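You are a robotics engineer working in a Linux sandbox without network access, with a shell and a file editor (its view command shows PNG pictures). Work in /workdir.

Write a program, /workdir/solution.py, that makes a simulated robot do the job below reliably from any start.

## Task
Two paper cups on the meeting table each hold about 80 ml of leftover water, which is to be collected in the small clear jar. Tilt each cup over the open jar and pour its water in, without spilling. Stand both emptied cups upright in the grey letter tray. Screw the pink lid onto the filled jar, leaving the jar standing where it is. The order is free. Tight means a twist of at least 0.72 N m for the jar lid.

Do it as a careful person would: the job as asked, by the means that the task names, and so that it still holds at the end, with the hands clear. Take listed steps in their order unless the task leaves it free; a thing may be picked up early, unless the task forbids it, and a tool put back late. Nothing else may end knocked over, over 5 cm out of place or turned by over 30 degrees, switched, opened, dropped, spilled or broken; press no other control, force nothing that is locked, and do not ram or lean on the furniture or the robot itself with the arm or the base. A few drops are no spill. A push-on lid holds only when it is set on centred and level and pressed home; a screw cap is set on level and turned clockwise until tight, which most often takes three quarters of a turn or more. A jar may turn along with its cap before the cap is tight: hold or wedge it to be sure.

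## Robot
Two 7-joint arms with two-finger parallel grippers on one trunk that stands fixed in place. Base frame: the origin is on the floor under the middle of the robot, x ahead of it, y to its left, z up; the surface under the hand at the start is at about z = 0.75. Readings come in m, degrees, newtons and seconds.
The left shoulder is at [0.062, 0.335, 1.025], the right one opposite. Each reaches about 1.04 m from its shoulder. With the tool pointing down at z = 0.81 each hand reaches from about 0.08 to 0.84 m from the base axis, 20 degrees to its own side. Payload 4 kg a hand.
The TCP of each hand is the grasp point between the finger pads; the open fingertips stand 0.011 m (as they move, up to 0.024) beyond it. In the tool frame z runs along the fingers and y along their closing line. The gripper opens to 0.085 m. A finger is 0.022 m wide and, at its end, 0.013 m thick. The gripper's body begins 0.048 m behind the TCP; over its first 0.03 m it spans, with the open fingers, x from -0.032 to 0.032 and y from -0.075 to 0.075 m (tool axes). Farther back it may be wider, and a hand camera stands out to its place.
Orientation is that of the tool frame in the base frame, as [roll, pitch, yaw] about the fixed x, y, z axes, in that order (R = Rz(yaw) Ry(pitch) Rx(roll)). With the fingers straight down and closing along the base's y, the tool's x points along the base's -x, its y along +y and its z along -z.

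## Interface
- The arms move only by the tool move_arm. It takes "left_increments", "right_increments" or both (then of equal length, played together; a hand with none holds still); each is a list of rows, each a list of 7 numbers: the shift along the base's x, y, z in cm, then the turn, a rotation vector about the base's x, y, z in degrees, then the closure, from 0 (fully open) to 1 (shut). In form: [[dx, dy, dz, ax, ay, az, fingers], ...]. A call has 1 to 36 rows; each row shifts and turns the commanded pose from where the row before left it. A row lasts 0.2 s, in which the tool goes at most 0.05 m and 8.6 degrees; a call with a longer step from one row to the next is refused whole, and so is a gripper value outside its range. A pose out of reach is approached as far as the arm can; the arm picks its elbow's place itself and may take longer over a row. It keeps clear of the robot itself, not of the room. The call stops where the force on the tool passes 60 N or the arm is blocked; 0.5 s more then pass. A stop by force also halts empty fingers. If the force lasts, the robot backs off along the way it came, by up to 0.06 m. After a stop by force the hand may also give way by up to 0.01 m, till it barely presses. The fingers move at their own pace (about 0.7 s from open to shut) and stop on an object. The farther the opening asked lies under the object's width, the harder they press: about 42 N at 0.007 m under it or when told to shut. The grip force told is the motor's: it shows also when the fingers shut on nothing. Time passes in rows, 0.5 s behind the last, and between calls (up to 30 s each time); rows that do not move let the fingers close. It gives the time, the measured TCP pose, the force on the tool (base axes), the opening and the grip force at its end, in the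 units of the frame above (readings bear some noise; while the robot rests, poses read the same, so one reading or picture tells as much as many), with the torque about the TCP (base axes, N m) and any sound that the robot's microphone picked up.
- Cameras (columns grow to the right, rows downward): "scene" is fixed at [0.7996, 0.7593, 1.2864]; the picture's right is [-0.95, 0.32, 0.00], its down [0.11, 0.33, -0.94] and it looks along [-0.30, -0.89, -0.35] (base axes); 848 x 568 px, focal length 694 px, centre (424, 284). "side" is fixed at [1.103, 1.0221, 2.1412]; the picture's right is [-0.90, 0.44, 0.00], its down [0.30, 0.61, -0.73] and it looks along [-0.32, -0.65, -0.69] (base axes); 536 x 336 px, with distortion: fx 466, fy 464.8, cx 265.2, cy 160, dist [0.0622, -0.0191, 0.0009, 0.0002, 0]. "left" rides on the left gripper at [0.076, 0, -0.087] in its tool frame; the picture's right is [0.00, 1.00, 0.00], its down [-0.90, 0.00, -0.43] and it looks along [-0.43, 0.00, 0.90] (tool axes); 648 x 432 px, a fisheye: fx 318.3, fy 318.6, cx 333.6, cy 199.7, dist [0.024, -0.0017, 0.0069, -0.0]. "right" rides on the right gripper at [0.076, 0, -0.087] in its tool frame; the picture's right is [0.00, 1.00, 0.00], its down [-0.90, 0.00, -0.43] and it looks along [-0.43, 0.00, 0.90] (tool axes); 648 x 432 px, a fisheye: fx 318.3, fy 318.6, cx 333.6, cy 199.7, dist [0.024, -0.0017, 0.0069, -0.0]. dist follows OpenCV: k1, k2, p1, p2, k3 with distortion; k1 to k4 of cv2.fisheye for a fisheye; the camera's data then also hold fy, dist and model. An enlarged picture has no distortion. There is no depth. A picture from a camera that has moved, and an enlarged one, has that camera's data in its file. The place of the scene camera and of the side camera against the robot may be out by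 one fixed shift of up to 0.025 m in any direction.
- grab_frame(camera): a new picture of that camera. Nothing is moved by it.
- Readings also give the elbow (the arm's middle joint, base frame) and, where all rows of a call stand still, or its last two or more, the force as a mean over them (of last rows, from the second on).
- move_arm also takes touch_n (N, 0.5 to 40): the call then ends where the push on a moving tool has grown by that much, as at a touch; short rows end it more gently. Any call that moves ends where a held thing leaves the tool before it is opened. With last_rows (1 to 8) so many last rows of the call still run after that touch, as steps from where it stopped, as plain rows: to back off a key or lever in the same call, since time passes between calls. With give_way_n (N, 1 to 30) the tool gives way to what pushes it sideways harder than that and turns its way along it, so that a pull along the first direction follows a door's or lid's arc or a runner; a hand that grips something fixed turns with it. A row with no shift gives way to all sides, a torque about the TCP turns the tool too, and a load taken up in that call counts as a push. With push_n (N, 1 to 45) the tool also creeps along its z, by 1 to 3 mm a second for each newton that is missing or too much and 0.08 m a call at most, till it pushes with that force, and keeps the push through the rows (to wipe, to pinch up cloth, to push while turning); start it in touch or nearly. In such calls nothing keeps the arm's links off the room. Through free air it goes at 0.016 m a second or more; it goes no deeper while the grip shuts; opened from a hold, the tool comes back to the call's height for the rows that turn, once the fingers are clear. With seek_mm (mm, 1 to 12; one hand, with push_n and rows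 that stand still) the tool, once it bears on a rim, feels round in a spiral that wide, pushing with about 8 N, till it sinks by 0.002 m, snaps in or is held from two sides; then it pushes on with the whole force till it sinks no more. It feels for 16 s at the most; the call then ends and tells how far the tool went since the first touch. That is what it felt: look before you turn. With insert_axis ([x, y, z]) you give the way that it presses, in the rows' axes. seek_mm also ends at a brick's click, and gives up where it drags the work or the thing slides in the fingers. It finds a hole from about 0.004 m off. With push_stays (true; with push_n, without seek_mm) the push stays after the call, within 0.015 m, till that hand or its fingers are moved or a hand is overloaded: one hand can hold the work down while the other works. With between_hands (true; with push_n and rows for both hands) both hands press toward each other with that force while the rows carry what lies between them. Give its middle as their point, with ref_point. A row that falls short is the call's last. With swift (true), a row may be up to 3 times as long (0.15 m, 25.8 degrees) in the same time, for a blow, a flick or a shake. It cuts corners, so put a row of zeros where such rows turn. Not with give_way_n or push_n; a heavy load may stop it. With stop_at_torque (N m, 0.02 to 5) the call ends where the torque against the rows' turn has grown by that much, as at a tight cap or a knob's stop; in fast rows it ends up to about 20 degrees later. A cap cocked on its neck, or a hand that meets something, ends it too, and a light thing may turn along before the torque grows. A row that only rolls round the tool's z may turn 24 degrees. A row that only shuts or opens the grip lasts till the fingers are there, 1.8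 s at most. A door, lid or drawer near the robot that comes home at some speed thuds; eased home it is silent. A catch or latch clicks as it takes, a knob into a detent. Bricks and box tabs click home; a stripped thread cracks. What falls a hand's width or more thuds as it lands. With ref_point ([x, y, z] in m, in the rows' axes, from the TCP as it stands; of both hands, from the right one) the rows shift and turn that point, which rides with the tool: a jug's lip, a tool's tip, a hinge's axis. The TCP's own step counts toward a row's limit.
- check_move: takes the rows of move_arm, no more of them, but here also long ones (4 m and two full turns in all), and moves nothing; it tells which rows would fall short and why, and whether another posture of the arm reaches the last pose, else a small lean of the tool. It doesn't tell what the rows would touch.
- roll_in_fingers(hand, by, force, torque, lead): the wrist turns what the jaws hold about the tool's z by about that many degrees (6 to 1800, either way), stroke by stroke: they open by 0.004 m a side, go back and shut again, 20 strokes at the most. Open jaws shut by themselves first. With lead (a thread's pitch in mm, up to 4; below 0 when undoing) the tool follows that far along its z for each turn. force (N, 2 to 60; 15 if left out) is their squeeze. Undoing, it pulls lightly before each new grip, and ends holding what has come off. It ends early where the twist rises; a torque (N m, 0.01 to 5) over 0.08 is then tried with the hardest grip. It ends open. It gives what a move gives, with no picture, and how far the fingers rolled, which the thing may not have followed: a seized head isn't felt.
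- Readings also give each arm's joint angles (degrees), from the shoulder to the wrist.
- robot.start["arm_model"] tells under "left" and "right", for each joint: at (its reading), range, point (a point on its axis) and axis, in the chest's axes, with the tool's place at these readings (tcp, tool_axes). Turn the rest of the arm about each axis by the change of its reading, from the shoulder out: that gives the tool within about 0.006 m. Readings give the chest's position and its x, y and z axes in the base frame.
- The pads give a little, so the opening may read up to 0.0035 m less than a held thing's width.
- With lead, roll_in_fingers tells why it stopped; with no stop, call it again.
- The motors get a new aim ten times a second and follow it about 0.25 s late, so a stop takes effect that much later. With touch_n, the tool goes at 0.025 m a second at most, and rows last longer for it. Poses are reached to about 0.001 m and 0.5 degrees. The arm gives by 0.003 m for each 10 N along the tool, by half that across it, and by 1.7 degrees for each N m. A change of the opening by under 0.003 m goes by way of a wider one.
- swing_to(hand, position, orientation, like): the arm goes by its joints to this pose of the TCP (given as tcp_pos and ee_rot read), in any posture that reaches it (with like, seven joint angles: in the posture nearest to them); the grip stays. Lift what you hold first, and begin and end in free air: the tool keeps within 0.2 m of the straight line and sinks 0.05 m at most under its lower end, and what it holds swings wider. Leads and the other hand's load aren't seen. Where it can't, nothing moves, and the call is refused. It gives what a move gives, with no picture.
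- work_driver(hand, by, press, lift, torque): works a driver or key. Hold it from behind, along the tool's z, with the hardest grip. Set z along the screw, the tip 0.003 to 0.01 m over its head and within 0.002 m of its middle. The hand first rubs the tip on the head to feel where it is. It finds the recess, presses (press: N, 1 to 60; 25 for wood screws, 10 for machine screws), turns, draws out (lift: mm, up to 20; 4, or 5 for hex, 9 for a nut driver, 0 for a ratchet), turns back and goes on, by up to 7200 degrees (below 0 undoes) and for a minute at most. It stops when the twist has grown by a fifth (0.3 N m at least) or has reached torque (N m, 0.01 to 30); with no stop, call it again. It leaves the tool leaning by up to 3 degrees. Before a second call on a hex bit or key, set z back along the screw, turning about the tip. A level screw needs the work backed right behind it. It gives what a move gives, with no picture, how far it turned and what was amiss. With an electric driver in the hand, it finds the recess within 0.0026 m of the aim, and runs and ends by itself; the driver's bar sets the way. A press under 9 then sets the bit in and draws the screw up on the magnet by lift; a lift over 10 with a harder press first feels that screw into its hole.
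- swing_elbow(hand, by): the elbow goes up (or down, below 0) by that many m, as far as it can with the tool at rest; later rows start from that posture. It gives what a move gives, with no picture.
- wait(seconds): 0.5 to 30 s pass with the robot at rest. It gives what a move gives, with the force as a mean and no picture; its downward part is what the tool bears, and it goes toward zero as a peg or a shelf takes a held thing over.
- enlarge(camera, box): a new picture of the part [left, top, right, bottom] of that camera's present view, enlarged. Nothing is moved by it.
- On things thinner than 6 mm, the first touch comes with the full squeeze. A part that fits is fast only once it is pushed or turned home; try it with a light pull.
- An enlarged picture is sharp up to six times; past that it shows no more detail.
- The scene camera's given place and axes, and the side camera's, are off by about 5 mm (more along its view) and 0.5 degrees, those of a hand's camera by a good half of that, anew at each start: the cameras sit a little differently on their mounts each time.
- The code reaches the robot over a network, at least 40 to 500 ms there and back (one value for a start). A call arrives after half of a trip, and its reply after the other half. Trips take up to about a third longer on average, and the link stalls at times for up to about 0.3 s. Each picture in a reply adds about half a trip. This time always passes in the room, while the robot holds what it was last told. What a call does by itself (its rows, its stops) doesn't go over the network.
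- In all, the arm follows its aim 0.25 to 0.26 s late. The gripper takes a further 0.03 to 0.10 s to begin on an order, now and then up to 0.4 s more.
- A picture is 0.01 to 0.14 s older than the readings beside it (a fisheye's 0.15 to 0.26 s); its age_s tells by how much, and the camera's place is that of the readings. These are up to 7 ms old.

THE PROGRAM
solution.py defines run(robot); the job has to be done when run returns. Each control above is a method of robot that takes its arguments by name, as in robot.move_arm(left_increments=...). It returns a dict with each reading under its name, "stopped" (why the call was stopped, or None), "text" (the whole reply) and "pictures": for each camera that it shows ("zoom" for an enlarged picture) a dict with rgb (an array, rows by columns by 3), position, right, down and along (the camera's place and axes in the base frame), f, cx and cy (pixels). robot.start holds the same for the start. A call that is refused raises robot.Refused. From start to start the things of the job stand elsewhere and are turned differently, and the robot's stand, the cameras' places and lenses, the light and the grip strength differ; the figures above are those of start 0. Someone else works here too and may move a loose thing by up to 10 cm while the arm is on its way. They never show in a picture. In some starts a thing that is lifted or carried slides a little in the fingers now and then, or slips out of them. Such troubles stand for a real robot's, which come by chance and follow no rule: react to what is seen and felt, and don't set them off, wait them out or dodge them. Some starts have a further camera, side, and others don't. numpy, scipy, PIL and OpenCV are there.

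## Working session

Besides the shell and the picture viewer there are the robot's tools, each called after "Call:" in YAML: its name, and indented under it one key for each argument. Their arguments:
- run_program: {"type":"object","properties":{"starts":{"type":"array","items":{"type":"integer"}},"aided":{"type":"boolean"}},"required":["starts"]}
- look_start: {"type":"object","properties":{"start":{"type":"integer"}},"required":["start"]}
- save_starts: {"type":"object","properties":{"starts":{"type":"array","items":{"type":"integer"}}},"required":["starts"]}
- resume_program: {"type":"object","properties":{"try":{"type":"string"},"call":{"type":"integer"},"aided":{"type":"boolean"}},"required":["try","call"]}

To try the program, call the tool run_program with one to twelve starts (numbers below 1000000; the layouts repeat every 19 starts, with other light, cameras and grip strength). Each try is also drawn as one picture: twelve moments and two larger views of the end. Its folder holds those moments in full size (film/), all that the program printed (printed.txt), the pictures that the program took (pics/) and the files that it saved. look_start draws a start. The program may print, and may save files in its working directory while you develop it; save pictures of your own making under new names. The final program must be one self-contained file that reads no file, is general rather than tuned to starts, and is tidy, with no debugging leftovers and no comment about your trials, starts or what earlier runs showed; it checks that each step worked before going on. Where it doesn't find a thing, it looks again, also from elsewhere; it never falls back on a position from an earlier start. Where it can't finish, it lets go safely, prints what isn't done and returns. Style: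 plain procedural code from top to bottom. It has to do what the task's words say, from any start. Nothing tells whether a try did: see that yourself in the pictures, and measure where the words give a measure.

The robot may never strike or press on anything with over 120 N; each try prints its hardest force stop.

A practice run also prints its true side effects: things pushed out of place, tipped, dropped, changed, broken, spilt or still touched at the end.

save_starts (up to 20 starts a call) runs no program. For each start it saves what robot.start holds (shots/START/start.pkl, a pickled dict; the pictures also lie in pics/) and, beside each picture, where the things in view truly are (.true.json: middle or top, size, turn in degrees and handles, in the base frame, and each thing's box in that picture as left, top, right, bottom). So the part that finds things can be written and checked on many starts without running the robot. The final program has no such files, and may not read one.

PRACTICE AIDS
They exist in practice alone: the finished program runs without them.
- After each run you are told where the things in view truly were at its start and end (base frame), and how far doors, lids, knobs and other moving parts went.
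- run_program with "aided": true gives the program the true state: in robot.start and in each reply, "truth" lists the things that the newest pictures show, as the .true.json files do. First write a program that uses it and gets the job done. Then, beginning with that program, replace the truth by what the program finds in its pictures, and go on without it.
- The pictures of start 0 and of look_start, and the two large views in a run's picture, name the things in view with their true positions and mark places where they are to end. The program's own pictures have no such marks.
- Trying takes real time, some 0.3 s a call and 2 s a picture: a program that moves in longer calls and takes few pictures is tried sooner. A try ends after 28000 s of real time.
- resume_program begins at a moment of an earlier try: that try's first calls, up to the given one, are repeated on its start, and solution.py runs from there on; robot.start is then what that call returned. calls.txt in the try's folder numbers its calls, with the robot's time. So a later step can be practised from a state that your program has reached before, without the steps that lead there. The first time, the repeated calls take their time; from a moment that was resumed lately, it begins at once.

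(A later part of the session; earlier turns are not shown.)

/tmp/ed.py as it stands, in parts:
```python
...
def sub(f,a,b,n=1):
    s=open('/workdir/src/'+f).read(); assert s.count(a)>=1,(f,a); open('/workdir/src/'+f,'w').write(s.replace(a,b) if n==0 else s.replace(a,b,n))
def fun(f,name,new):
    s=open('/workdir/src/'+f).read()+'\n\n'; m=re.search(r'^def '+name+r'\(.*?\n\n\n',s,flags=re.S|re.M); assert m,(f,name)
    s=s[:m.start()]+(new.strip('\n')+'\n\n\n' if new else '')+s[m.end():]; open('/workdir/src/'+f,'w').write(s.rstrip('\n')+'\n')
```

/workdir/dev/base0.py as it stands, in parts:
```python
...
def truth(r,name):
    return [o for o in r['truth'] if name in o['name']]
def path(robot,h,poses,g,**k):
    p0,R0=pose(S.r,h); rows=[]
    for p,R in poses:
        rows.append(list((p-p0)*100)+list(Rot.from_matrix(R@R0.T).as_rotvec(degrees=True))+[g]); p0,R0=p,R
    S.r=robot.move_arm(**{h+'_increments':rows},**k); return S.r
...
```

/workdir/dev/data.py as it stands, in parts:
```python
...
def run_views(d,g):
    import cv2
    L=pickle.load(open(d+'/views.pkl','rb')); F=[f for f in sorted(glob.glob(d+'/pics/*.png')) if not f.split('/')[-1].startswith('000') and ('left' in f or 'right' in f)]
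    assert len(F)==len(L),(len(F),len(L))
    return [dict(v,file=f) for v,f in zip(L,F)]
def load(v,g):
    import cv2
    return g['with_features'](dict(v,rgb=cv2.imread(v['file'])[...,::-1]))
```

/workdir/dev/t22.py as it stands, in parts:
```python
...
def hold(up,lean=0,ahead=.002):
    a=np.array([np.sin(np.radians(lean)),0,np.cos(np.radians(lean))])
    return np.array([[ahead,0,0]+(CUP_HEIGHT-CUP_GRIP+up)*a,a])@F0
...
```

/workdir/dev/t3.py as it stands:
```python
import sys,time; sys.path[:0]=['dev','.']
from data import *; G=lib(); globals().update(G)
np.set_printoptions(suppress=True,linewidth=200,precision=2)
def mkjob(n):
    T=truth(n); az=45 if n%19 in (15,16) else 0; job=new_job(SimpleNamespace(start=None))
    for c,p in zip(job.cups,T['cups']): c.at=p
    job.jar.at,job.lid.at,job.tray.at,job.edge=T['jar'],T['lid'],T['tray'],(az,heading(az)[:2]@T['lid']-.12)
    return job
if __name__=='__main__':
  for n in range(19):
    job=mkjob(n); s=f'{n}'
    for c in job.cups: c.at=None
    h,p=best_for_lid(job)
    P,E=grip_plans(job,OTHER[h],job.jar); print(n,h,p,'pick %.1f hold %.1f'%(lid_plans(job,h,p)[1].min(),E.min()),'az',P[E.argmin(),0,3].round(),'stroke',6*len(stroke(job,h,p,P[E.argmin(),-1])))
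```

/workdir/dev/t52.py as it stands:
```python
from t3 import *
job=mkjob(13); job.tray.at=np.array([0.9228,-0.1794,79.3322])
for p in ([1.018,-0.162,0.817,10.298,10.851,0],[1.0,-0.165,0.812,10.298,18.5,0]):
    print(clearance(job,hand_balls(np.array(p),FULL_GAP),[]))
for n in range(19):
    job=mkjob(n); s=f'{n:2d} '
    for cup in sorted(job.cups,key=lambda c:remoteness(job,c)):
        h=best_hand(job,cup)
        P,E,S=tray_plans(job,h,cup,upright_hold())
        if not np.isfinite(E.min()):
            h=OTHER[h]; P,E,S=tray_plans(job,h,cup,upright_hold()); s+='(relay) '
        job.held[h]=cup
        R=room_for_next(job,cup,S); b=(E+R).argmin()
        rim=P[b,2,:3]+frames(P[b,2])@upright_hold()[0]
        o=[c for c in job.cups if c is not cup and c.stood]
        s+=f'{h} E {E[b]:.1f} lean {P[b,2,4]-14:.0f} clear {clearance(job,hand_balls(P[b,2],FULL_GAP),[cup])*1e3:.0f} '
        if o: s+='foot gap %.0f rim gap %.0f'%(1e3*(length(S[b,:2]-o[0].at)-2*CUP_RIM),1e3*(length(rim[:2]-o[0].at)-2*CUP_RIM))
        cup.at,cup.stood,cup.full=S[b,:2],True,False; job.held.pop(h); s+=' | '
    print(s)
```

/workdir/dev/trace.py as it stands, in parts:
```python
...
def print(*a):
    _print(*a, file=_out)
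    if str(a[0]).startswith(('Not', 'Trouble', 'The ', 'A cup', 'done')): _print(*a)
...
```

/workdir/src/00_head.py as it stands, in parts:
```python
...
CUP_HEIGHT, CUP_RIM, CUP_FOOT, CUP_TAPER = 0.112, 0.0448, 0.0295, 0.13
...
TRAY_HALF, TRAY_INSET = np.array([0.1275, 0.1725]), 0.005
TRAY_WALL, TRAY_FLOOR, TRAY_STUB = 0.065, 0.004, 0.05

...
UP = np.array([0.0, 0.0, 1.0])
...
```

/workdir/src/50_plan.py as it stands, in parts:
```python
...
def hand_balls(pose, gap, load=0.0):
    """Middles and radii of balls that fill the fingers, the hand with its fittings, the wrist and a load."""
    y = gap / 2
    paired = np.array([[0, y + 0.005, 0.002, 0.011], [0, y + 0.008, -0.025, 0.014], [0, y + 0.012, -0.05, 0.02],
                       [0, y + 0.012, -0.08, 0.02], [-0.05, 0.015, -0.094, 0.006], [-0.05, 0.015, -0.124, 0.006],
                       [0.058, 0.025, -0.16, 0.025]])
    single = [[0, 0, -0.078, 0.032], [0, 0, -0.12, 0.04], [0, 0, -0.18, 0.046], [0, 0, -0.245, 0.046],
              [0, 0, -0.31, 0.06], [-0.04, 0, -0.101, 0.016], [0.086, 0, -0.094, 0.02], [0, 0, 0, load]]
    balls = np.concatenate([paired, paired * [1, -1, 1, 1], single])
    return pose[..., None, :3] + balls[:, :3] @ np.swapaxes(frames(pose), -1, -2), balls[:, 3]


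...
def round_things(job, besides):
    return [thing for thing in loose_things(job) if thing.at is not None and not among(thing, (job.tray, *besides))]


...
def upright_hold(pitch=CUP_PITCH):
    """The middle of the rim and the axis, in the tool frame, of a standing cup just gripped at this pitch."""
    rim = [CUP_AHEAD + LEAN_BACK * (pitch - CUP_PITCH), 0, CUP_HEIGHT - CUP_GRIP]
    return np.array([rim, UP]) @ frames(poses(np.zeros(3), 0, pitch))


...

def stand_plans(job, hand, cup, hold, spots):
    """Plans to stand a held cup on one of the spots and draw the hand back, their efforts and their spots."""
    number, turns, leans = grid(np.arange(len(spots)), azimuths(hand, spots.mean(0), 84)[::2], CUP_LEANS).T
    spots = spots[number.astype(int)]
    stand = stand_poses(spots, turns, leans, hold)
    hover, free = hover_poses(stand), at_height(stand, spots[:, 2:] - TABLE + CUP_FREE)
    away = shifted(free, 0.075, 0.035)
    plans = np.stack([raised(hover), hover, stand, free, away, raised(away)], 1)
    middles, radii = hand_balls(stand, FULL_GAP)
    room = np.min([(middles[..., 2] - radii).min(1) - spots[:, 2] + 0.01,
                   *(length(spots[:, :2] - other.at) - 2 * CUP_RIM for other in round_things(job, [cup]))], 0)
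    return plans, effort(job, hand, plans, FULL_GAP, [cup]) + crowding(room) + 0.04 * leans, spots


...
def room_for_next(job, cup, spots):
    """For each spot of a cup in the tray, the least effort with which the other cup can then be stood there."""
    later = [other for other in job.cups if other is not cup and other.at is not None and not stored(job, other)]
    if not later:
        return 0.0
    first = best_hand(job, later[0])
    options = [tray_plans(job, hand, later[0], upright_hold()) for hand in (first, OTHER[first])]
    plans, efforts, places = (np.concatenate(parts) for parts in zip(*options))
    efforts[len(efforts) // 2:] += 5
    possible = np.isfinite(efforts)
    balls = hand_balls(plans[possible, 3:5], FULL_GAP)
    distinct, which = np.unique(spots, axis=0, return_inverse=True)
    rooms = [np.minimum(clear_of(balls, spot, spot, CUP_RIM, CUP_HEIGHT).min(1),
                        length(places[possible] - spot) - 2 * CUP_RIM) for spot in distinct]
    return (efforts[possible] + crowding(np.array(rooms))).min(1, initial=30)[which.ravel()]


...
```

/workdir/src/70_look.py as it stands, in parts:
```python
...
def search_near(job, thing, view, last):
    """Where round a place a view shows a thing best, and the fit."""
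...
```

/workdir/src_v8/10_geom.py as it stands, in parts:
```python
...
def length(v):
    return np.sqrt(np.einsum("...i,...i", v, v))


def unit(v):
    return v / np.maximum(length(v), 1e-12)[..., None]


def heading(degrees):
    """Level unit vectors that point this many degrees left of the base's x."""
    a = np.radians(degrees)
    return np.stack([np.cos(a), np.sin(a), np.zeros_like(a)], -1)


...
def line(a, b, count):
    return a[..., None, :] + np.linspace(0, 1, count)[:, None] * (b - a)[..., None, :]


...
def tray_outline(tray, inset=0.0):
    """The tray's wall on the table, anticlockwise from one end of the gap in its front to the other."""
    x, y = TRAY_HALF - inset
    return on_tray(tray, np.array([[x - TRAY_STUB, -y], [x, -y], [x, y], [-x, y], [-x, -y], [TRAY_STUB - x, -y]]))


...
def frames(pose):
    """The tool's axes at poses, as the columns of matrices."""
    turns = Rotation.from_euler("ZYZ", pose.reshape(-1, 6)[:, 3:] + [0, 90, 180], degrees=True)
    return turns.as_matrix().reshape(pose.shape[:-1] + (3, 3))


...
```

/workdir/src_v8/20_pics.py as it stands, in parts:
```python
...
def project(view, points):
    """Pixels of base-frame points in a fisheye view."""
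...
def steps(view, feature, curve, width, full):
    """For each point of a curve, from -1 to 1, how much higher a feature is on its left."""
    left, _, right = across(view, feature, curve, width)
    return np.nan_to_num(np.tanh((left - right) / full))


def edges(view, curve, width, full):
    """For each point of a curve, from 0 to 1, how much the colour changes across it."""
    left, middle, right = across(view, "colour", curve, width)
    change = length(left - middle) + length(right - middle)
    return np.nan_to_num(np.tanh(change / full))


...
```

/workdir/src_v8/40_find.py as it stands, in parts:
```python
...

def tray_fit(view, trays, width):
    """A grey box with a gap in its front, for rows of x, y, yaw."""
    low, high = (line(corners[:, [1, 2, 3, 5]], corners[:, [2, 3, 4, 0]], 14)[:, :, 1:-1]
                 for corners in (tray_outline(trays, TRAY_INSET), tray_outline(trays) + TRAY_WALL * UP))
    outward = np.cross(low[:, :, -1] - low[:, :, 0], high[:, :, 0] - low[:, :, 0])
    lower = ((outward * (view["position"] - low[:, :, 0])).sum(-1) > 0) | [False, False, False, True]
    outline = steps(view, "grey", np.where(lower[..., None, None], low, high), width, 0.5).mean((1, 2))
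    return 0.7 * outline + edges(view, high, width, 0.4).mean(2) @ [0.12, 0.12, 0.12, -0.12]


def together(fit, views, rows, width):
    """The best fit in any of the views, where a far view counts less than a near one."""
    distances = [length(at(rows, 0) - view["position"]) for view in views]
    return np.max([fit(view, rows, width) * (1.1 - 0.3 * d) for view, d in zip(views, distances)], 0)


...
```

```bash
cd /workdir; cp -r src src_v9; python - <<'EOF'
import sys; sys.path[:0]=['dev']
from ed import *
sub('50_plan.py','''                       [0.058, 0.025, -0.16, 0.025]])
    single = [[0, 0, -0.078, 0.032], [0, 0, -0.12, 0.04], [0, 0, -0.18, 0.046], [0, 0, -0.245, 0.046],
              [0, 0, -0.31, 0.06], [-0.04, 0, -0.101, 0.016], [0.086, 0, -0.094, 0.02], [0, 0, 0, load]]''','''                       [0.058, 0.025, -0.16, 0.025], [0, 0.015, -0.064, 0.024]])
    single = [[0, 0, -0.078, 0.032], [0, 0, -0.12, 0.04], [0, 0, -0.15, 0.043], [0, 0, -0.18, 0.046],
              [0, 0, -0.212, 0.046], [0, 0, -0.245, 0.046], [0, 0, -0.28, 0.058], [0, 0, -0.31, 0.06],
              [-0.04, 0, -0.101, 0.016], [0.086, 0, -0.094, 0.02], [0, 0, 0, load]]''')
sub('50_plan.py','''def stand_plans(job''','''def cup_room(stand, spots, hold, place):
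    """The room between a cup at a place and a held one, while that is set down and once it stands on its spot."""
    rims = stand[:, :3] + frames(stand) @ hold[0]
    return np.minimum(length(rims[:, :2] - place[:2]), length(spots[:, :2] - place[:2])) - 2 * CUP_RIM


def stand_plans(job''')
sub('50_plan.py','*(length(spots[:, :2] - other.at) - 2 * CUP_RIM for other in round_things(job, [cup]))], 0)','*(cup_room(stand, spots, hold, other.at) for other in round_things(job, [cup]))], 0)')
sub('50_plan.py','length(places[possible] - spot) - 2 * CUP_RIM) for spot in distinct]','cup_room(plans[possible, 2], places[possible], upright_hold(), spot)) for spot in distinct]')
EOF
time python dev/t52.py
```

```text
-0.0031390176835682654
0.027845670281411293
 0 left E 2.0 lean 8 clear 21  | left E 2.6 lean 15 clear 19 foot gap 40 rim gap 41 | 
 1 right E 1.9 lean 8 clear 29  | left E 3.2 lean 15 clear 15 foot gap 50 rim gap 36 | 
 2 right E 1.3 lean 8 clear 32  | right E 1.0 lean 8 clear 26 foot gap 50 rim gap 39 | 
 3 left E 1.3 lean 0 clear 32  | right E 1.4 lean 0 clear 15 foot gap 23 rim gap 23 | 
 4 right E 1.5 lean 15 clear 27  | left E 3.2 lean 8 clear 6 foot gap 93 rim gap 87 | 
 5 right E 2.4 lean 8 clear 15  | left E 4.7 lean 8 clear 3 foot gap 43 rim gap 29 | 
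 6 right E 1.1 lean 0 clear 45  | right E 1.2 lean 0 clear 17 foot gap 27 rim gap 27 | 
 7 left E 0.5 lean 8 clear 42  | right E 1.1 lean 15 clear 39 foot gap 64 rim gap 65 | 
 8 left E 1.9 lean 8 clear 22  | right E 1.1 lean 15 clear 33 foot gap 83 rim gap 101 | 
 9 right E 0.9 lean 0 clear 45  | left E 1.6 lean 8 clear 25 foot gap 46 rim gap 33 | 
10 right E 0.5 lean 0 clear 31  | left E 1.2 lean 8 clear 32 foot gap 57 rim gap 44 | 
11 right E 4.0 lean 8 clear 4  | left E 2.9 lean 8 clear 5 foot gap 32 rim gap 35 | 
12 right E 1.5 lean 8 clear 35  | right E 1.5 lean 8 clear 20 foot gap 40 rim gap 33 | 
13 right E 0.8 lean 8 clear 40  | right E 1.1 lean 15 clear 34 foot gap 50 rim gap 46 | 
14 left E 2.4 lean 8 clear 15  | left E 1.8 lean 15 clear 26 foot gap 45 rim gap 38 | 
15 left E 0.8 lean 8 clear 42  | left E 1.0 lean 15 clear 41 foot gap 64 rim gap 52 | 
16 left E 1.0 lean 8 clear 39  | left E 1.4 lean 15 clear 33 foot gap 83 rim gap 96 | 
17 left E 1.1 lean 0 clear 21  | right E 2.3 lean 15 clear 21 foot gap 65 rim gap 80 | 
18 right E 0.7 lean 8 clear 47  | left E 0.9 lean 15 clear 34 foot gap 50 rim gap 45 | 
real	2m45.177s
user	2m19.334s
sys	0m25.853s
```

```bash
cd /workdir; cat > dev/t54.py <<'EOF'
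from t3 import *
import glob,re
np.set_printoptions(precision=1)
R={}
for f in sorted(glob.glob('runs/0[234]*/trace.txt')):
    n=int(f.split('start')[1].split('/')[0]); m=re.search(r'^tray True \[(.*?)\]',open(f).read(),flags=re.M)
    if not m or f.startswith('runs/021'): continue
    e=np.array(m.group(1).split(),float); T=truth(n)['tray']; d=e-T; d[2]=(d[2]+180)%360-180
    out=unit(T[:2]); R.setdefault(n%19,[]).append([d[:2]@out*1e3,d[:2]@[-out[1],out[0]]*1e3,d[2],d[:2]@heading(T[2])[:2]*1e3,d[:2]@heading(T[2]+90)[:2]*1e3])
for n in sorted(R):
    a=np.array(R[n]); print(n,len(a),'yaw',truth(n)['tray'][2],'mean (radial,side,yaw,own x,own y)',a.mean(0),'sd',a.std(0))
EOF
python dev/t54.py
```

```text
0 4 yaw 168.0 mean (radial,side,yaw,own x,own y) [-0.   4.  -0.  -0.1 -4. ] sd [1.1 1.2 0.5 1.1 1.2]
1 5 yaw 105.0 mean (radial,side,yaw,own x,own y) [ 12.    2.5   0.1  -0.3 -12.3] sd [0.5 1.1 0.4 1.  0.7]
2 4 yaw -35.0 mean (radial,side,yaw,own x,own y) [-0.8 -0.3  0.1 -0.6 -0.7] sd [0.4 0.6 0.3 0.5 0.6]
3 4 yaw -103.0 mean (radial,side,yaw,own x,own y) [ 1.2  0.4  0.7 -0.6  1.1] sd [0.7 0.2 0.2 0.2 0.7]
4 2 yaw -10.0 mean (radial,side,yaw,own x,own y) [ 0.2 -5.6  0.1  0.3 -5.6] sd [0.9 0.2 0.1 0.9 0.3]
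5 5 yaw -74.0 mean (radial,side,yaw,own x,own y) [ 0.7  0.5 -0.7 -0.2  0.8] sd [0.5 0.8 0.3 0.7 0.7]
6 1 yaw -73.0 mean (radial,side,yaw,own x,own y) [ 0.7 -0.3  0.3  0.6  0.5] sd [0. 0. 0. 0. 0.]
7 4 yaw -147.0 mean (radial,side,yaw,own x,own y) [-0.1  2.6  0.6 -1.1 -2.4] sd [0.4 1.  0.7 0.3 1. ]
8 5 yaw -146.0 mean (radial,side,yaw,own x,own y) [ 0.6  1.7  0.3 -1.7 -0.5] sd [1.7 1.  0.2 0.9 1.8]
9 4 yaw -78.0 mean (radial,side,yaw,own x,own y) [ 0.4  0.9 -0.2 -0.8  0.6] sd [0.5 1.  0.3 1.1 0.2]
10 3 yaw -109.0 mean (radial,side,yaw,own x,own y) [-0.6  2.3  0.2 -2.3 -0.7] sd [0.8 0.1 0.  0.1 0.8]
11 6 yaw 69.0 mean (radial,side,yaw,own x,own y) [ 0.6  0.4 -0.2  0.6 -0.4] sd [1.2 1.5 0.1 1.5 1.1]
12 5 yaw -107.0 mean (radial,side,yaw,own x,own y) [-0.5 -0.1  0.1  0.2 -0.4] sd [1.2 1.  0.1 0.8 1.4]
13 4 yaw 78.0 mean (radial,side,yaw,own x,own y) [ 12.5  -0.1   0.9   0.1 -12.5] sd [2.3 0.2 0.7 0.2 2.3]
14 5 yaw -179.0 mean (radial,side,yaw,own x,own y) [ 0.3  4.4 -0.1 -0.3 -4.4] sd [0.9 1.1 0.2 0.9 1.1]
15 5 yaw -162.0 mean (radial,side,yaw,own x,own y) [ 2.8  4.9  0.7  0.8 -5.6] sd [2.2 2.8 0.1 0.2 3.6]
16 1 yaw 51.0 mean (radial,side,yaw,own x,own y) [ 0.3 -5.2 -0.8 -0.3 -5.2] sd [0. 0. 0. 0. 0.]
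17 3 yaw -145.0 mean (radial,side,yaw,own x,own y) [-1.7  0.5  0.6  0.9 -1.5] sd [1.1 1.1 0.4 1.4 0.7]
18 4 yaw 114.0 mean (radial,side,yaw,own x,own y) [ 10.7   3.8   0.4  -0.5 -11.3] sd [1.2 1.1 0.2 1.3 1. ]
```

```bash
cd /workdir; cat > dev/t55.py <<'EOF'
from t3 import *
import glob,re,cv2,sys
ims=[]
for d in sys.argv[1:]:
    d='runs/'+d; n=int(d.split('start')[1]); e=np.array(re.search(r'^tray True \[(.*?)\]',open(d+'/trace.txt').read(),flags=re.M).group(1).split(),float)
    v=load(run_views(d,G)[8],G); T=truth(n)['tray']; S=3
    im=cv2.resize(v['rgb'][...,::-1],None,fx=S,fy=S,interpolation=cv2.INTER_CUBIC); P=[]
    for t,c in ((T,(0,255,0)),(e,(0,0,255))):
        for o in (tray_outline(t,TRAY_INSET),tray_outline(t)+TRAY_WALL*UP):
            p=(project(v,line(o[:-1],o[1:],20).reshape(-1,3))+.5)*S-.5; P.append(p); cv2.polylines(im,[p.round().astype(np.int32)],0,c)
    c=np.concatenate(P).mean(0).astype(int); ims.append(cv2.getRectSubPix(im,(760,620),(float(c[0]),float(c[1]))))
    print(d,T,e,tray_fit(v,np.array([T,e]),.006))
cv2.imwrite('v/a.png',np.vstack([np.hstack(ims[:2]),np.hstack(ims[2:])]))
EOF
python dev/t55.py 042_start1 042_start13 042_start11 040_start4 2>&1 | tail -5;  ls -d runs/0[23]*start{4,23,18,37,113,118,132,137}
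```

```text
Traceback (most recent call last):
  File "/workdir/dev/t55.py", line 5, in <module>
    d='runs/'+d; n=int(d.split('start')[1]); e=np.array(re.search(r'^tray True \[(.*?)\]',open(d+'/trace.txt').read(),flags=re.M).group(1).split(),float)
                                                        ^^^^^^^^^^^^^^^^^^^^^^^^^^^^^^^^^^^^^^^^^^^^^^^^^^^^^^^^^^^^^^^^^^^^^^^^^^^^^^^
AttributeError: 'NoneType' object has no attribute 'group'
runs/021_start137
runs/031_start18ls: cannot access 'runs/0[23]*start4': No such file or directory
ls: cannot access 'runs/0[23]*start23': No such file or directory
ls: cannot access 'runs/0[23]*start37': No such file or directory
ls: cannot access 'runs/0[23]*start113': No such file or directory
ls: cannot access 'runs/0[23]*start118': No such file or directory
ls: cannot access 'runs/0[23]*start132': No such file or directory
```

```bash
cd /workdir; python dev/t55.py 042_start1 042_start13 042_start11 041_start15 2>&1 | tail -5
```

```text
runs/042_start1 [  0.98   0.03 105.  ] [  0.99   0.03 105.09] [0.51 0.72]
runs/042_start13 [ 0.91 -0.18 78.  ] [ 0.92 -0.18 79.33] [0.55 0.68]
runs/042_start11 [ 1.03  0.15 69.  ] [ 1.03  0.15 68.65] [0.72 0.73]
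runs/041_start15 [   0.58    0.87 -162.  ] [  0.58   0.87 198.73] [0.65 0.72]
```

View /workdir/v/a.png

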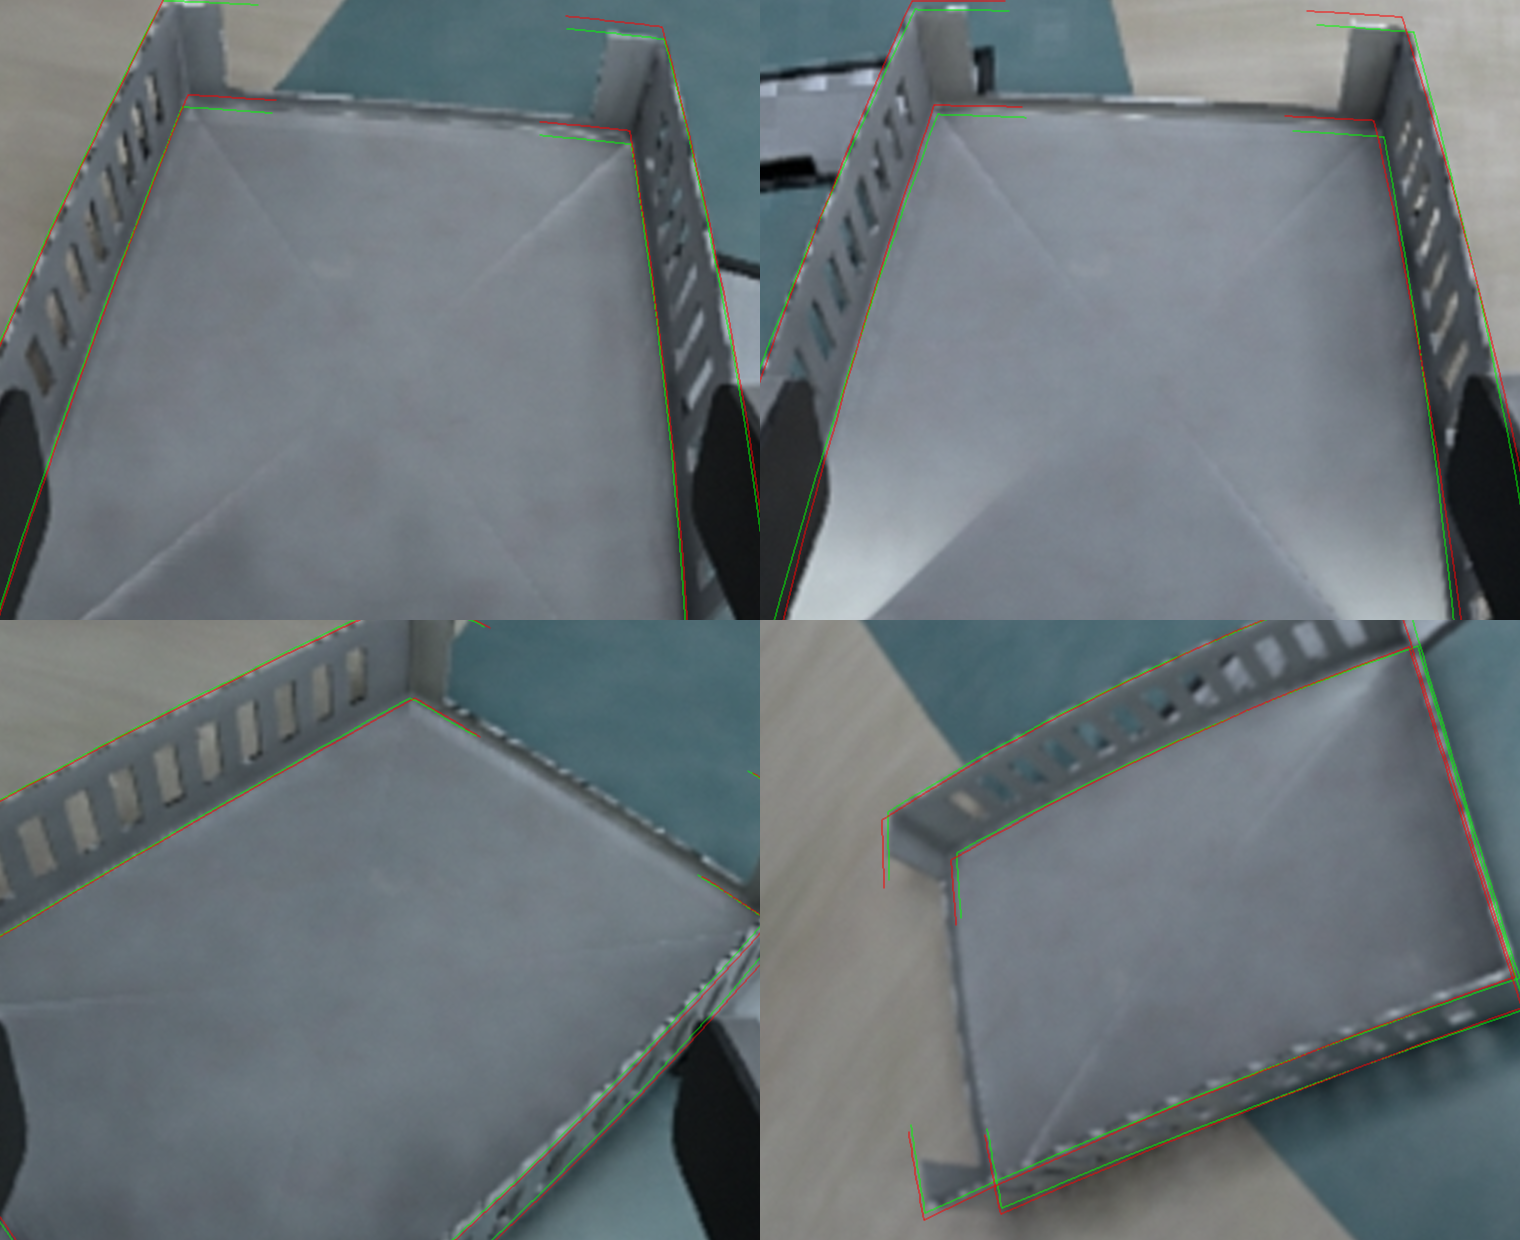

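```bash
cd /workdir; python - <<'EOF'
import sys; sys.path[:0]=['dev']
from ed import *
sub('00_head.py','TRAY_WALL, TRAY_FLOOR, TRAY_STUB = 0.065, 0.004, 0.05','TRAY_WALL, TRAY_LIP, TRAY_FLOOR, TRAY_STUB = 0.065, 0.01, 0.004, 0.05')
sub('40_find.py','''    lower = ((outward * (view["position"] - low[:, :, 0])).sum(-1) > 0) | [False, False, False, True]
    outline = steps(view, "grey", np.where(lower[..., None, None], low, high), width, 0.5).mean((1, 2))''','''    facing = (outward * (view["position"] - low[:, :, 0])).sum(-1) > 0
    top = np.concatenate([high[:, :3], low[:, 3:] + TRAY_LIP * UP], 1)
    outline = steps(view, "grey", np.where(facing[..., None, None], low, top), width, 0.5).mean((1, 2))''')
sub('40_find.py','"""A grey box with a gap in its front, for rows of x, y, yaw."""','"""A grey box with only a low lip in its front, for rows of x, y, yaw."""')
EOF
cat > dev/t56.py <<'EOF'
from t3 import *
import glob,re
np.set_printoptions(precision=1)
V={}
for f in sorted(glob.glob('runs/0[234]*/trace.txt')):
    n=int(f.split('start')[1].split('/')[0]); s=open(f).read(); m=re.search(r'^tray True \[(.*?)\]',s,flags=re.M); m0=re.search(r'^search tray 6 0 \[(.*?)\]',s,flags=re.M)
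    if not m or not m0 or f.startswith('runs/021') or len(V.get(n%19,[]))>=3 or s.count('survey done',0,m.start())!=1 or 'search cup 8' in s[:m.start()]: continue
    try: v=run_views(f[:-10],G)[8]
    except Exception as e: continue
    V.setdefault(n%19,[]).append((load(v,G),np.array(m0.group(1).split(),float)))
for lip in (0,.007,.01,.013):
    G['TRAY_LIP']=lip; out=[];fits=[]
    for n in sorted(V):
        T=truth(n)['tray']; r=[]
        for v,last in V[n]:
            e,fit=search_near(mkjob(n).__class__(tray=None),None,v,last); d=e-T; fits.append(fit)
            r.append([d[:2]@heading(T[2])[:2]*1e3,d[:2]@heading(T[2]+90)[:2]*1e3,(d[2]+180)%360-180])
        out.append(np.array(r))
    a=np.concatenate(out); print(lip,'rms',np.sqrt((a**2).mean(0)),'max',np.abs(a).max(0),'fit %.2f min %.2f'%(np.mean(fits),np.min(fits)),np.array([o[:,1].mean() for o in out]),flush=True)
EOF
python dev/t56.py
```

```text
0 rms [0.9 7.1 0.7] max [ 2.1 13.   1.6] fit 0.69 min 0.47 [-12.4  -0.3  -5.6   0.1  -2.    0.8  -0.1 -10.9  -9.3]
0.007 rms [1.  6.6 0.5] max [ 2.1 12.7  1. ] fit 0.69 min 0.47 [-10.9  -0.3  -4.3   0.1  -0.8   0.8  -1.4 -12.7  -8.3]
0.01 rms [1.1 6.3 0.6] max [ 2.2 12.1  1. ] fit 0.69 min 0.47 [-10.6  -0.3  -3.7   0.1  -0.7   0.8  -0.3 -12.1  -7.9]
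0.013 rms [1.1 6.6 0.6] max [ 2.1 11.9  1.5] fit 0.69 min 0.47 [-11.5  -0.3  -2.9   0.1  -1.    0.8   0.5 -11.   -8.7]
```

```bash
cd /workdir; cat > dev/t56.py <<'EOF'
from t3 import *
import glob,re
np.set_printoptions(precision=1)
V={}
for f in sorted(glob.glob('runs/0[234]*/trace.txt'))[::-1]:
    n=int(f.split('start')[1].split('/')[0]); s=open(f).read(); m=re.search(r'^tray True \[(.*?)\]',s,flags=re.M); m0=re.search(r'^search tray 6 0 \[(.*?)\]',s,flags=re.M)
    if not m or not m0 or len(V.get(n%19,[]))>=1 or s.count('survey done',0,m.start())!=1 or 'search cup 8' in s[:m.start()]: continue
    try: vs=run_views(f[:-10],G)[2:9]
    except Exception as e: continue
    V.setdefault(n%19,[]).append(([load(v,G) for v in vs],np.array(m0.group(1).split(),float)))
print(sorted(V))
for n in (1,13,18):
  if n in V:
    v=V[n][0][0][-1]; T=truth(n)['tray']; ys=np.arange(-20,10,2.)
    for lip in (0,.01,.015,.02):
        G['TRAY_LIP']=lip; print(n,lip,np.round(100*tray_fit(v,T+np.c_[ys[:,None]*heading(T[2]+90)[:2]/1e3,0*ys],.004)))
EOF
python dev/t56.py; python - <<'EOF'
import sys; sys.path[:0]=['/workdir/dev']
from t3 import *
import cv2
v=load(run_views('runs/042_start1',G)[8],G); T=truth(1)['tray']; S=2
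a=cv2.resize(v['rgb'][...,::-1],None,fx=S,fy=S,interpolation=cv2.INTER_CUBIC); b=cv2.cvtColor(cv2.resize((255*v['grey']).astype(np.uint8),None,fx=S,fy=S),cv2.COLOR_GRAY2BGR)
for im in (a,b):
  for o in (tray_outline(T,TRAY_INSET)+.01*UP,tray_outline(T)+TRAY_WALL*UP):
    p=(project(v,line(o[:-1],o[1:],20).reshape(-1,3))+.5)*S-.5; cv2.polylines(im,[p.round().astype(np.int32)],0,(0,255,0))
cv2.imwrite('v/a.png',np.hstack([a[:,250:1050],b[:,250:1050]]))
EOF
```

```text
[1, 2, 4, 5, 7, 9, 11, 13, 18]
1 0 [52. 53. 57. 65. 68. 66. 60. 51. 47. 48. 45. 41. 36. 38. 40.]
1 0.01 [37. 41. 49. 62. 67. 69. 66. 60. 58. 60. 58. 53. 46. 46. 45.]
1 0.015 [35. 36. 41. 51. 56. 60. 61. 58. 57. 60. 58. 55. 51. 53. 54.]
1 0.02 [35. 36. 41. 49. 52. 53. 51. 46. 47. 53. 55. 54. 50. 53. 56.]
13 0 [51. 54. 58. 60. 61. 59. 55. 53. 52. 55. 53. 46. 37. 35. 33.]
13 0.01 [43. 50. 57. 63. 65. 64. 61. 57. 55. 57. 54. 48. 41. 41. 41.]
13 0.015 [37. 42. 48. 54. 59. 61. 59. 57. 56. 59. 58. 53. 45. 43. 41.]
13 0.02 [37. 41. 46. 49. 51. 51. 50. 49. 51. 57. 57. 53. 47. 46. 45.]
18 0 [61. 61. 61. 63. 68. 69. 68. 66. 61. 60. 59. 59. 56. 55. 54.]
18 0.01 [47. 48. 51. 58. 67. 71. 73. 72. 69. 67. 64. 63. 59. 58. 58.]
18 0.015 [46. 45. 46. 50. 57. 62. 66. 68. 67. 67. 66. 66. 63. 63. 63.]
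18 0.02 [46. 45. 46. 49. 55. 58. 58. 59. 57. 59. 61. 64. 63. 64. 66.]
```

View /workdir/v/a.png

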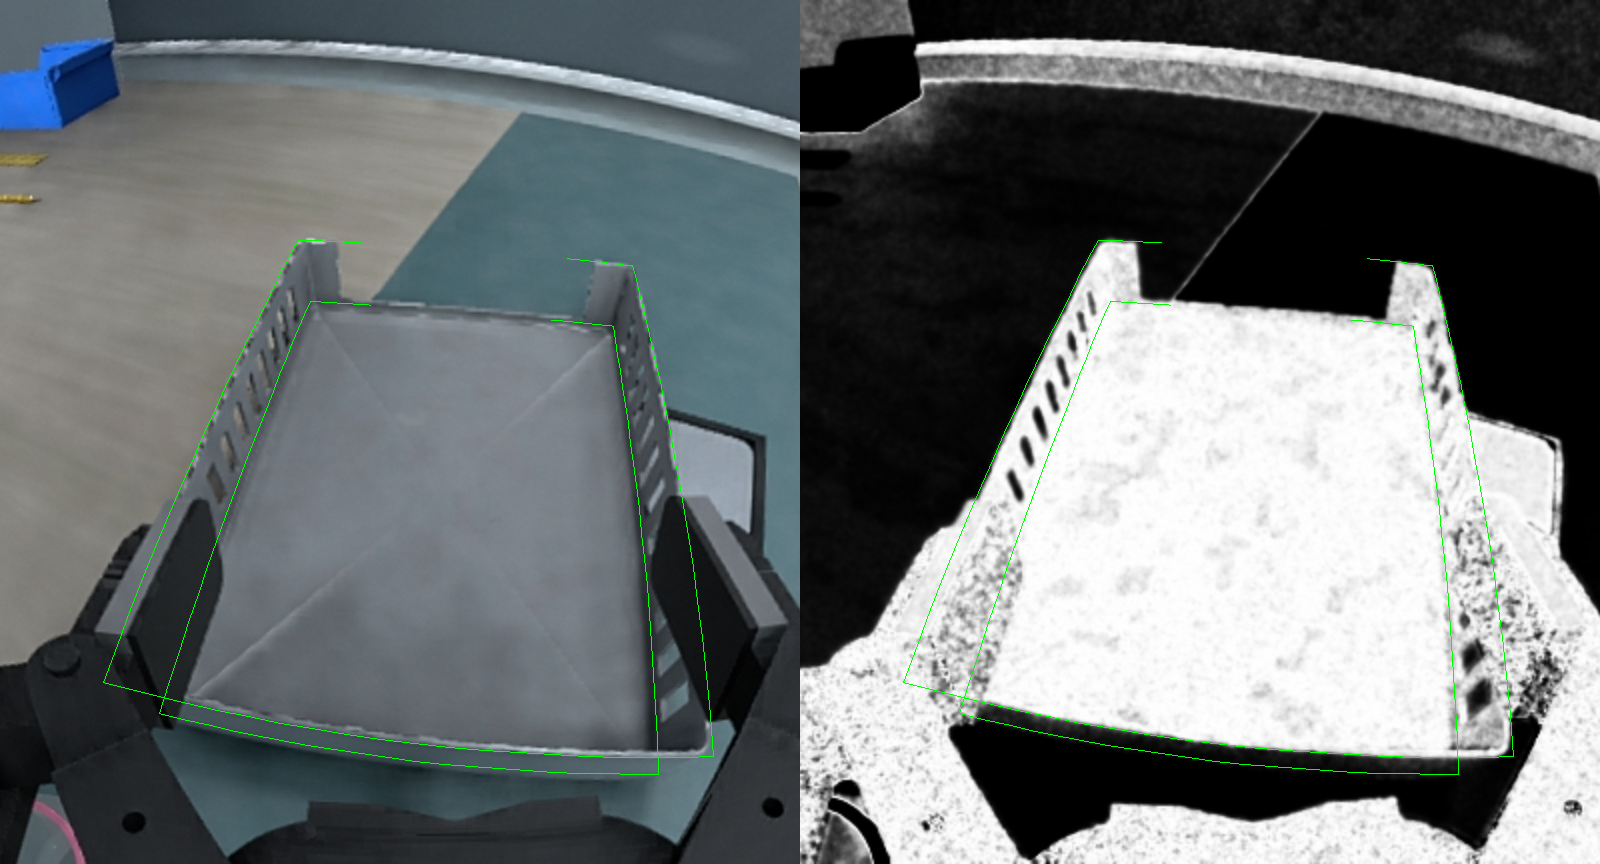

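```bash
cd /workdir; python - <<'EOF'
import sys; sys.path[:0]=['dev']
from ed import *
fun('40_find.py','tray_fit','''
def tray_fit(view, trays, width):
    """A grey box with only a low lip in its front, for rows of x, y, yaw.

    The outside of a wall may take on the table's colour, so the grey ends at either edge of a wall that faces us.
    """
    low, high = (line(corners[:, [1, 2, 3, 5]], corners[:, [2, 3, 4, 0]], 14)[:, :, 1:-1]
                 for corners in (tray_outline(trays, TRAY_INSET), tray_outline(trays) + TRAY_WALL * UP))
    outward = np.cross(low[:, :, -1] - low[:, :, 0], high[:, :, 0] - low[:, :, 0])
    facing = (outward * (view["position"] - low[:, :, 0])).sum(-1) > 0
    top = np.concatenate([high[:, :3], low[:, 3:] + TRAY_LIP * UP], 1)
    lower, upper = steps(view, "grey", np.stack([low, top]), width, 0.5).mean(-1)
    outline = np.where(facing, np.maximum(lower, upper), upper).mean(1)
    return 0.7 * outline + edges(view, high, width, 0.4).mean(2) @ [0.12, 0.12, 0.12, -0.12]
''')
EOF
cat > dev/t57.py <<'EOF'
from t3 import *
import glob,re
np.set_printoptions(precision=1)
O={}; exec(''.join(open(f).read() for f in sorted(glob.glob('src_v9/*.py'))),O)
cnt={}; part=int(sys.argv[1])
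def err(e,T):
    d=e-T; return np.array([d[:2]@heading(T[2])[:2]*1e3,d[:2]@heading(T[2]+90)[:2]*1e3,(d[2]+180)%360-180])
for f in sorted(glob.glob('runs/0[234]*/trace.txt'))[::-1]:
    n=int(f.split('start')[1].split('/')[0]); s=open(f).read(); m=re.search(r'^tray True \[(.*?)\]',s,flags=re.M)
    if not m or cnt.get(n%19,0)>=2 or n%19%2!=part or s.count('survey done',0,m.start())!=1 or 'search cup 8' in s[:m.start()]: continue
    try: vs=[load(v,G) for v in run_views(f[:-10],G)[2:9]]
    except Exception as e: continue
    cnt[n%19]=cnt.get(n%19,0)+1; T=truth(n)['tray']; out=[]
    for g in (O,G):
        job=mkjob(n); far,f1=g['search_table'](job,job.tray,vs[:6]); near,f2=g['search_near'](job,job.tray,vs[6],far)
        out+=[err(far,T),round(f1,2),err(near,T),round(f2,2),'|']
    print(n%19,f[5:-10],*out,flush=True)
EOF
(python dev/t57.py 0 > /tmp/a0.txt &  python dev/t57.py 1 > /tmp/a1.txt; wait); cat /tmp/a0.txt /tmp/a1.txt | sort -n; ls runs/032*/pics 2>/dev/null | head -3; du -sh runs
```

```text
0 026_start171 [  3.5 -15.9   1. ] 0.64 [ 1.2 -3.3  0.8] 0.63 | [ 2.1 -5.7  0. ] 0.65 [ 1.1 -2.6 -0.1] 0.68 |
0 030_start0 [  2.3 -19.6   0.3] 0.63 [ 0.4 -2.5 -0.1] 0.62 | [ 3.2 -2.5  0.5] 0.64 [ 2.  -1.8  0.2] 0.69 |
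1 041_start1 [  9.5 -14.    1. ] 0.56 [ -0.5 -12.   -0.1] 0.67 | [10.   2.1  0. ] 0.66 [-1.9 -0.8  0.3] 0.71 |
1 042_start1 [ 12.3 -15.9   1. ] 0.58 [ -0.7 -11.6   0.1] 0.67 | [11.9 -0.2  0. ] 0.65 [-0.9 -1.1 -0.2] 0.71 |
2 031_start2 [4.2 3.8 0.1] 0.68 [-0.2 -0.1  0.3] 0.7 | [-2.7  0.3 -0. ] 0.7 [-0.9  0.3  0.3] 0.72 |
2 041_start2 [ 3.   9.1 -0.2] 0.69 [-1.4 -0.4  0.1] 0.72 | [-2.4 -0.2  0.4] 0.7 [-1.3  0.1  0.4] 0.74 |
3 030_start3 [-2.1  8.4  0.3] 0.65 [-0.2  0.3  0.8] 0.79 | [-4.8  3.5  0.3] 0.63 [ 0.1 -1.4  0.8] 0.8 |
3 031_start3 [-0.8  8.7  0.3] 0.66 [-0.8  1.   0.7] 0.8 | [-2.7  3.1  0.3] 0.66 [-0.7  1.   0.5] 0.81 |
4 024_start156 [-0.3 -1.2 -0.5] 0.56 [-0.6 -5.8 -0. ] 0.49 | [-1.  -8.4 -0.1] 0.63 [ 0.4 -4.4 -0.4] 0.56 |
4 039_start232 [ 1.1 -0.3 -0.6] 0.55 [ 1.2 -5.4  0.2] 0.47 | [ 0.9 -3.1  0. ] 0.61 [-0.3 -4.  -0.2] 0.54 |
5 041_start5 [ 2.1  2.4 -0.3] 0.7 [ 0.7  0.2 -0.6] 0.79 | [ 2.1 -5.2 -0. ] 0.72 [ 0.2 -0.1 -0.7] 0.78 |
5 042_start5 [ 1.6  2.8 -0.2] 0.7 [ 0.1 -0.  -0.7] 0.78 | [ 1.1 -3.7  0.1] 0.72 [ 0.1 -3.  -0.9] 0.78 |
6 021_start139 [-8.7  5.7  0.8] 0.68 [-2.3  1.1  0.7] 0.81 | [-8.7  5.5  0.9] 0.68 [-2.3  0.8  0.5] 0.81 |
6 024_start158 [ 0.2  5.4 -0.1] 0.68 [0.5 0.5 0.3] 0.78 | [ 0.4  2.7 -0.1] 0.67 [0.5 0.5 0.2] 0.78 |
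7 031_start7 [-4.7  2.6  0.8] 0.68 [-1.1 -3.7  0.8] 0.62 | [-3.7 -3.3  0.8] 0.68 [-0.9 -3.4  1.1] 0.63 |
7 041_start7 [-3.1  1.5  1. ] 0.67 [-1.4 -2.   1.3] 0.62 | [-3.1 -3.4  1. ] 0.67 [-1.6 -1.1  1. ] 0.63 |
8 032_start103 [-6.5 11.6 -0.5] 0.63 [-2.5  2.6  0.4] 0.77 | [-6.4  0.8 -0.2] 0.68 [-2.8  2.5  0.3] 0.78 |
8 033_start103 [-6.5 13.7 -0.3] 0.64 [-8.5 11.2 -1.3] 0.05 | [-6.5  2.5 -0.3] 0.68 [ -61.2 -133.8  -31. ] 0.05 |
9 039_start237 [-5.6  7.1 -0.1] 0.68 [-2.1  0.4 -0.4] 0.74 | [-6.1 -3.7  0.1] 0.69 [-2.3 -0.  -0.5] 0.74 |
9 041_start9 [-0.8  5.6  0.1] 0.68 [ 0.4  0.7 -0.1] 0.76 | [ 0.5  0.1 -0.3] 0.7 [ 0.2  0.5 -0.2] 0.77 |
10 024_start162 [-4.4 -3.3  0.2] 0.65 [-2.4 -1.4  0.2] 0.85 | [-9.9 -6.9  0.8] 0.72 [-2.  -3.3  0. ] 0.84 |
10 031_start10 [-0.1  0.5 -0.1] 0.67 [-2.2 -1.1  0.3] 0.87 | [-10.6  -9.7  -0.3] 0.68 [-2.5 -3.5 -0.4] 0.84 |
11 039_start239 [  1.1 -10.3  -0.3] 0.56 [ 0.5  1.2 -0. ] 0.67 | [ 0.3 -7.  -0.8] 0.62 [-0.3  0.6 -0.3] 0.73 |
11 042_start11 [ 0.7 -7.5 -0.6] 0.54 [-1.1 -1.1 -0.4] 0.7 | [-2.2 -3.9 -0.3] 0.6 [-1.9 -0.7 -0.7] 0.73 |
12 024_start164 [-2.9  6.4 -0. ] 0.66 [0.6 1.4 0.1] 0.78 | [-5.6 -2.7  0.4] 0.68 [0.6 1.3 0.1] 0.78 |
12 030_start12 [-0.2 -0.2 -0.2] 0.65 [1.  0.2 0.3] 0.76 | [-3.9 -3.9  0.3] 0.66 [ 0.9 -0.   0.3] 0.75 |
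13 031_start13 [  2.7 -17.1   0.9] 0.56 [-0.1 -9.6  1.8] 0.62 | [ 0.3 -5.5  0.7] 0.64 [-0.1 -1.8  0.9] 0.68 |
13 042_start13 [  2.7 -19.3   1.1] 0.56 [ -0.1 -11.1   1.3] 0.64 | [ 0.3 -5.5  0.6] 0.64 [-0.8 -1.7  1.2] 0.68 |
14 024_start166 [-0.4 -2.1 -0. ] 0.7 [-0.  -4.7 -0.3] 0.66 | [-2.  -6.4  0.3] 0.71 [ 0.9 -4.1 -0.6] 0.68 |
14 032_start109 [ -3.4 -11.7   0.3] 0.65 [ 0.6 -4.9  0.3] 0.66 | [-3.1 -9.2  0.3] 0.68 [ 0.9 -4.1 -0.3] 0.68 |
15 024_start167 [  1.9 -10.5   0.9] 0.68 [ 2.7 -6.5  0.9] 0.64 | [ 4.6 -3.3  1.5] 0.64 [ 4.1 -0.8  1.1] 0.69 |
15 031_start15 [  0.  -10.3   1.4] 0.7 [-1.3 -1.8  0.9] 0.63 | [ 0.2 -3.3  0.5] 0.7 [-0.6 -2.2  0.8] 0.72 |
16 023_start149 [-2.5  0.7 -0.2] 0.71 [-1.7  0.9  0.5] 0.72 | [-2.2  0.9  0.1] 0.76 [-1.7  0.7  0.4] 0.74 |
17 023_start150 [-3.7 13.3  0.7] 0.68 [ 0.7 -0.5  0.7] 0.76 | [-4.   5.   0.7] 0.68 [ 0.7 -0.2  0.7] 0.78 |
17 032_start112 [3.8 5.1 0.3] 0.65 [ 2.8 -1.8  0.1] 0.77 | [ 3.8 -3.7  0. ] 0.67 [ 2.8 -3.   0.2] 0.77 |
18 031_start18 [ 0.5 -7.6  0.7] 0.6 [ -2.2 -10.8   0.3] 0.74 | [-9.3  3.7  0.4] 0.65 [-2.  -0.2  0.1] 0.75 |
18 037_start208 [ 0.3 -5.5 -0.2] 0.63 [  1.  -10.2   0.5] 0.72 | [-0.4 -3.1  0.3] 0.66 [1.1 0.3 0.6] 0.76 |
runs/032_start100/pics:
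000_left.json
000_left.png
5.5G	runs
```

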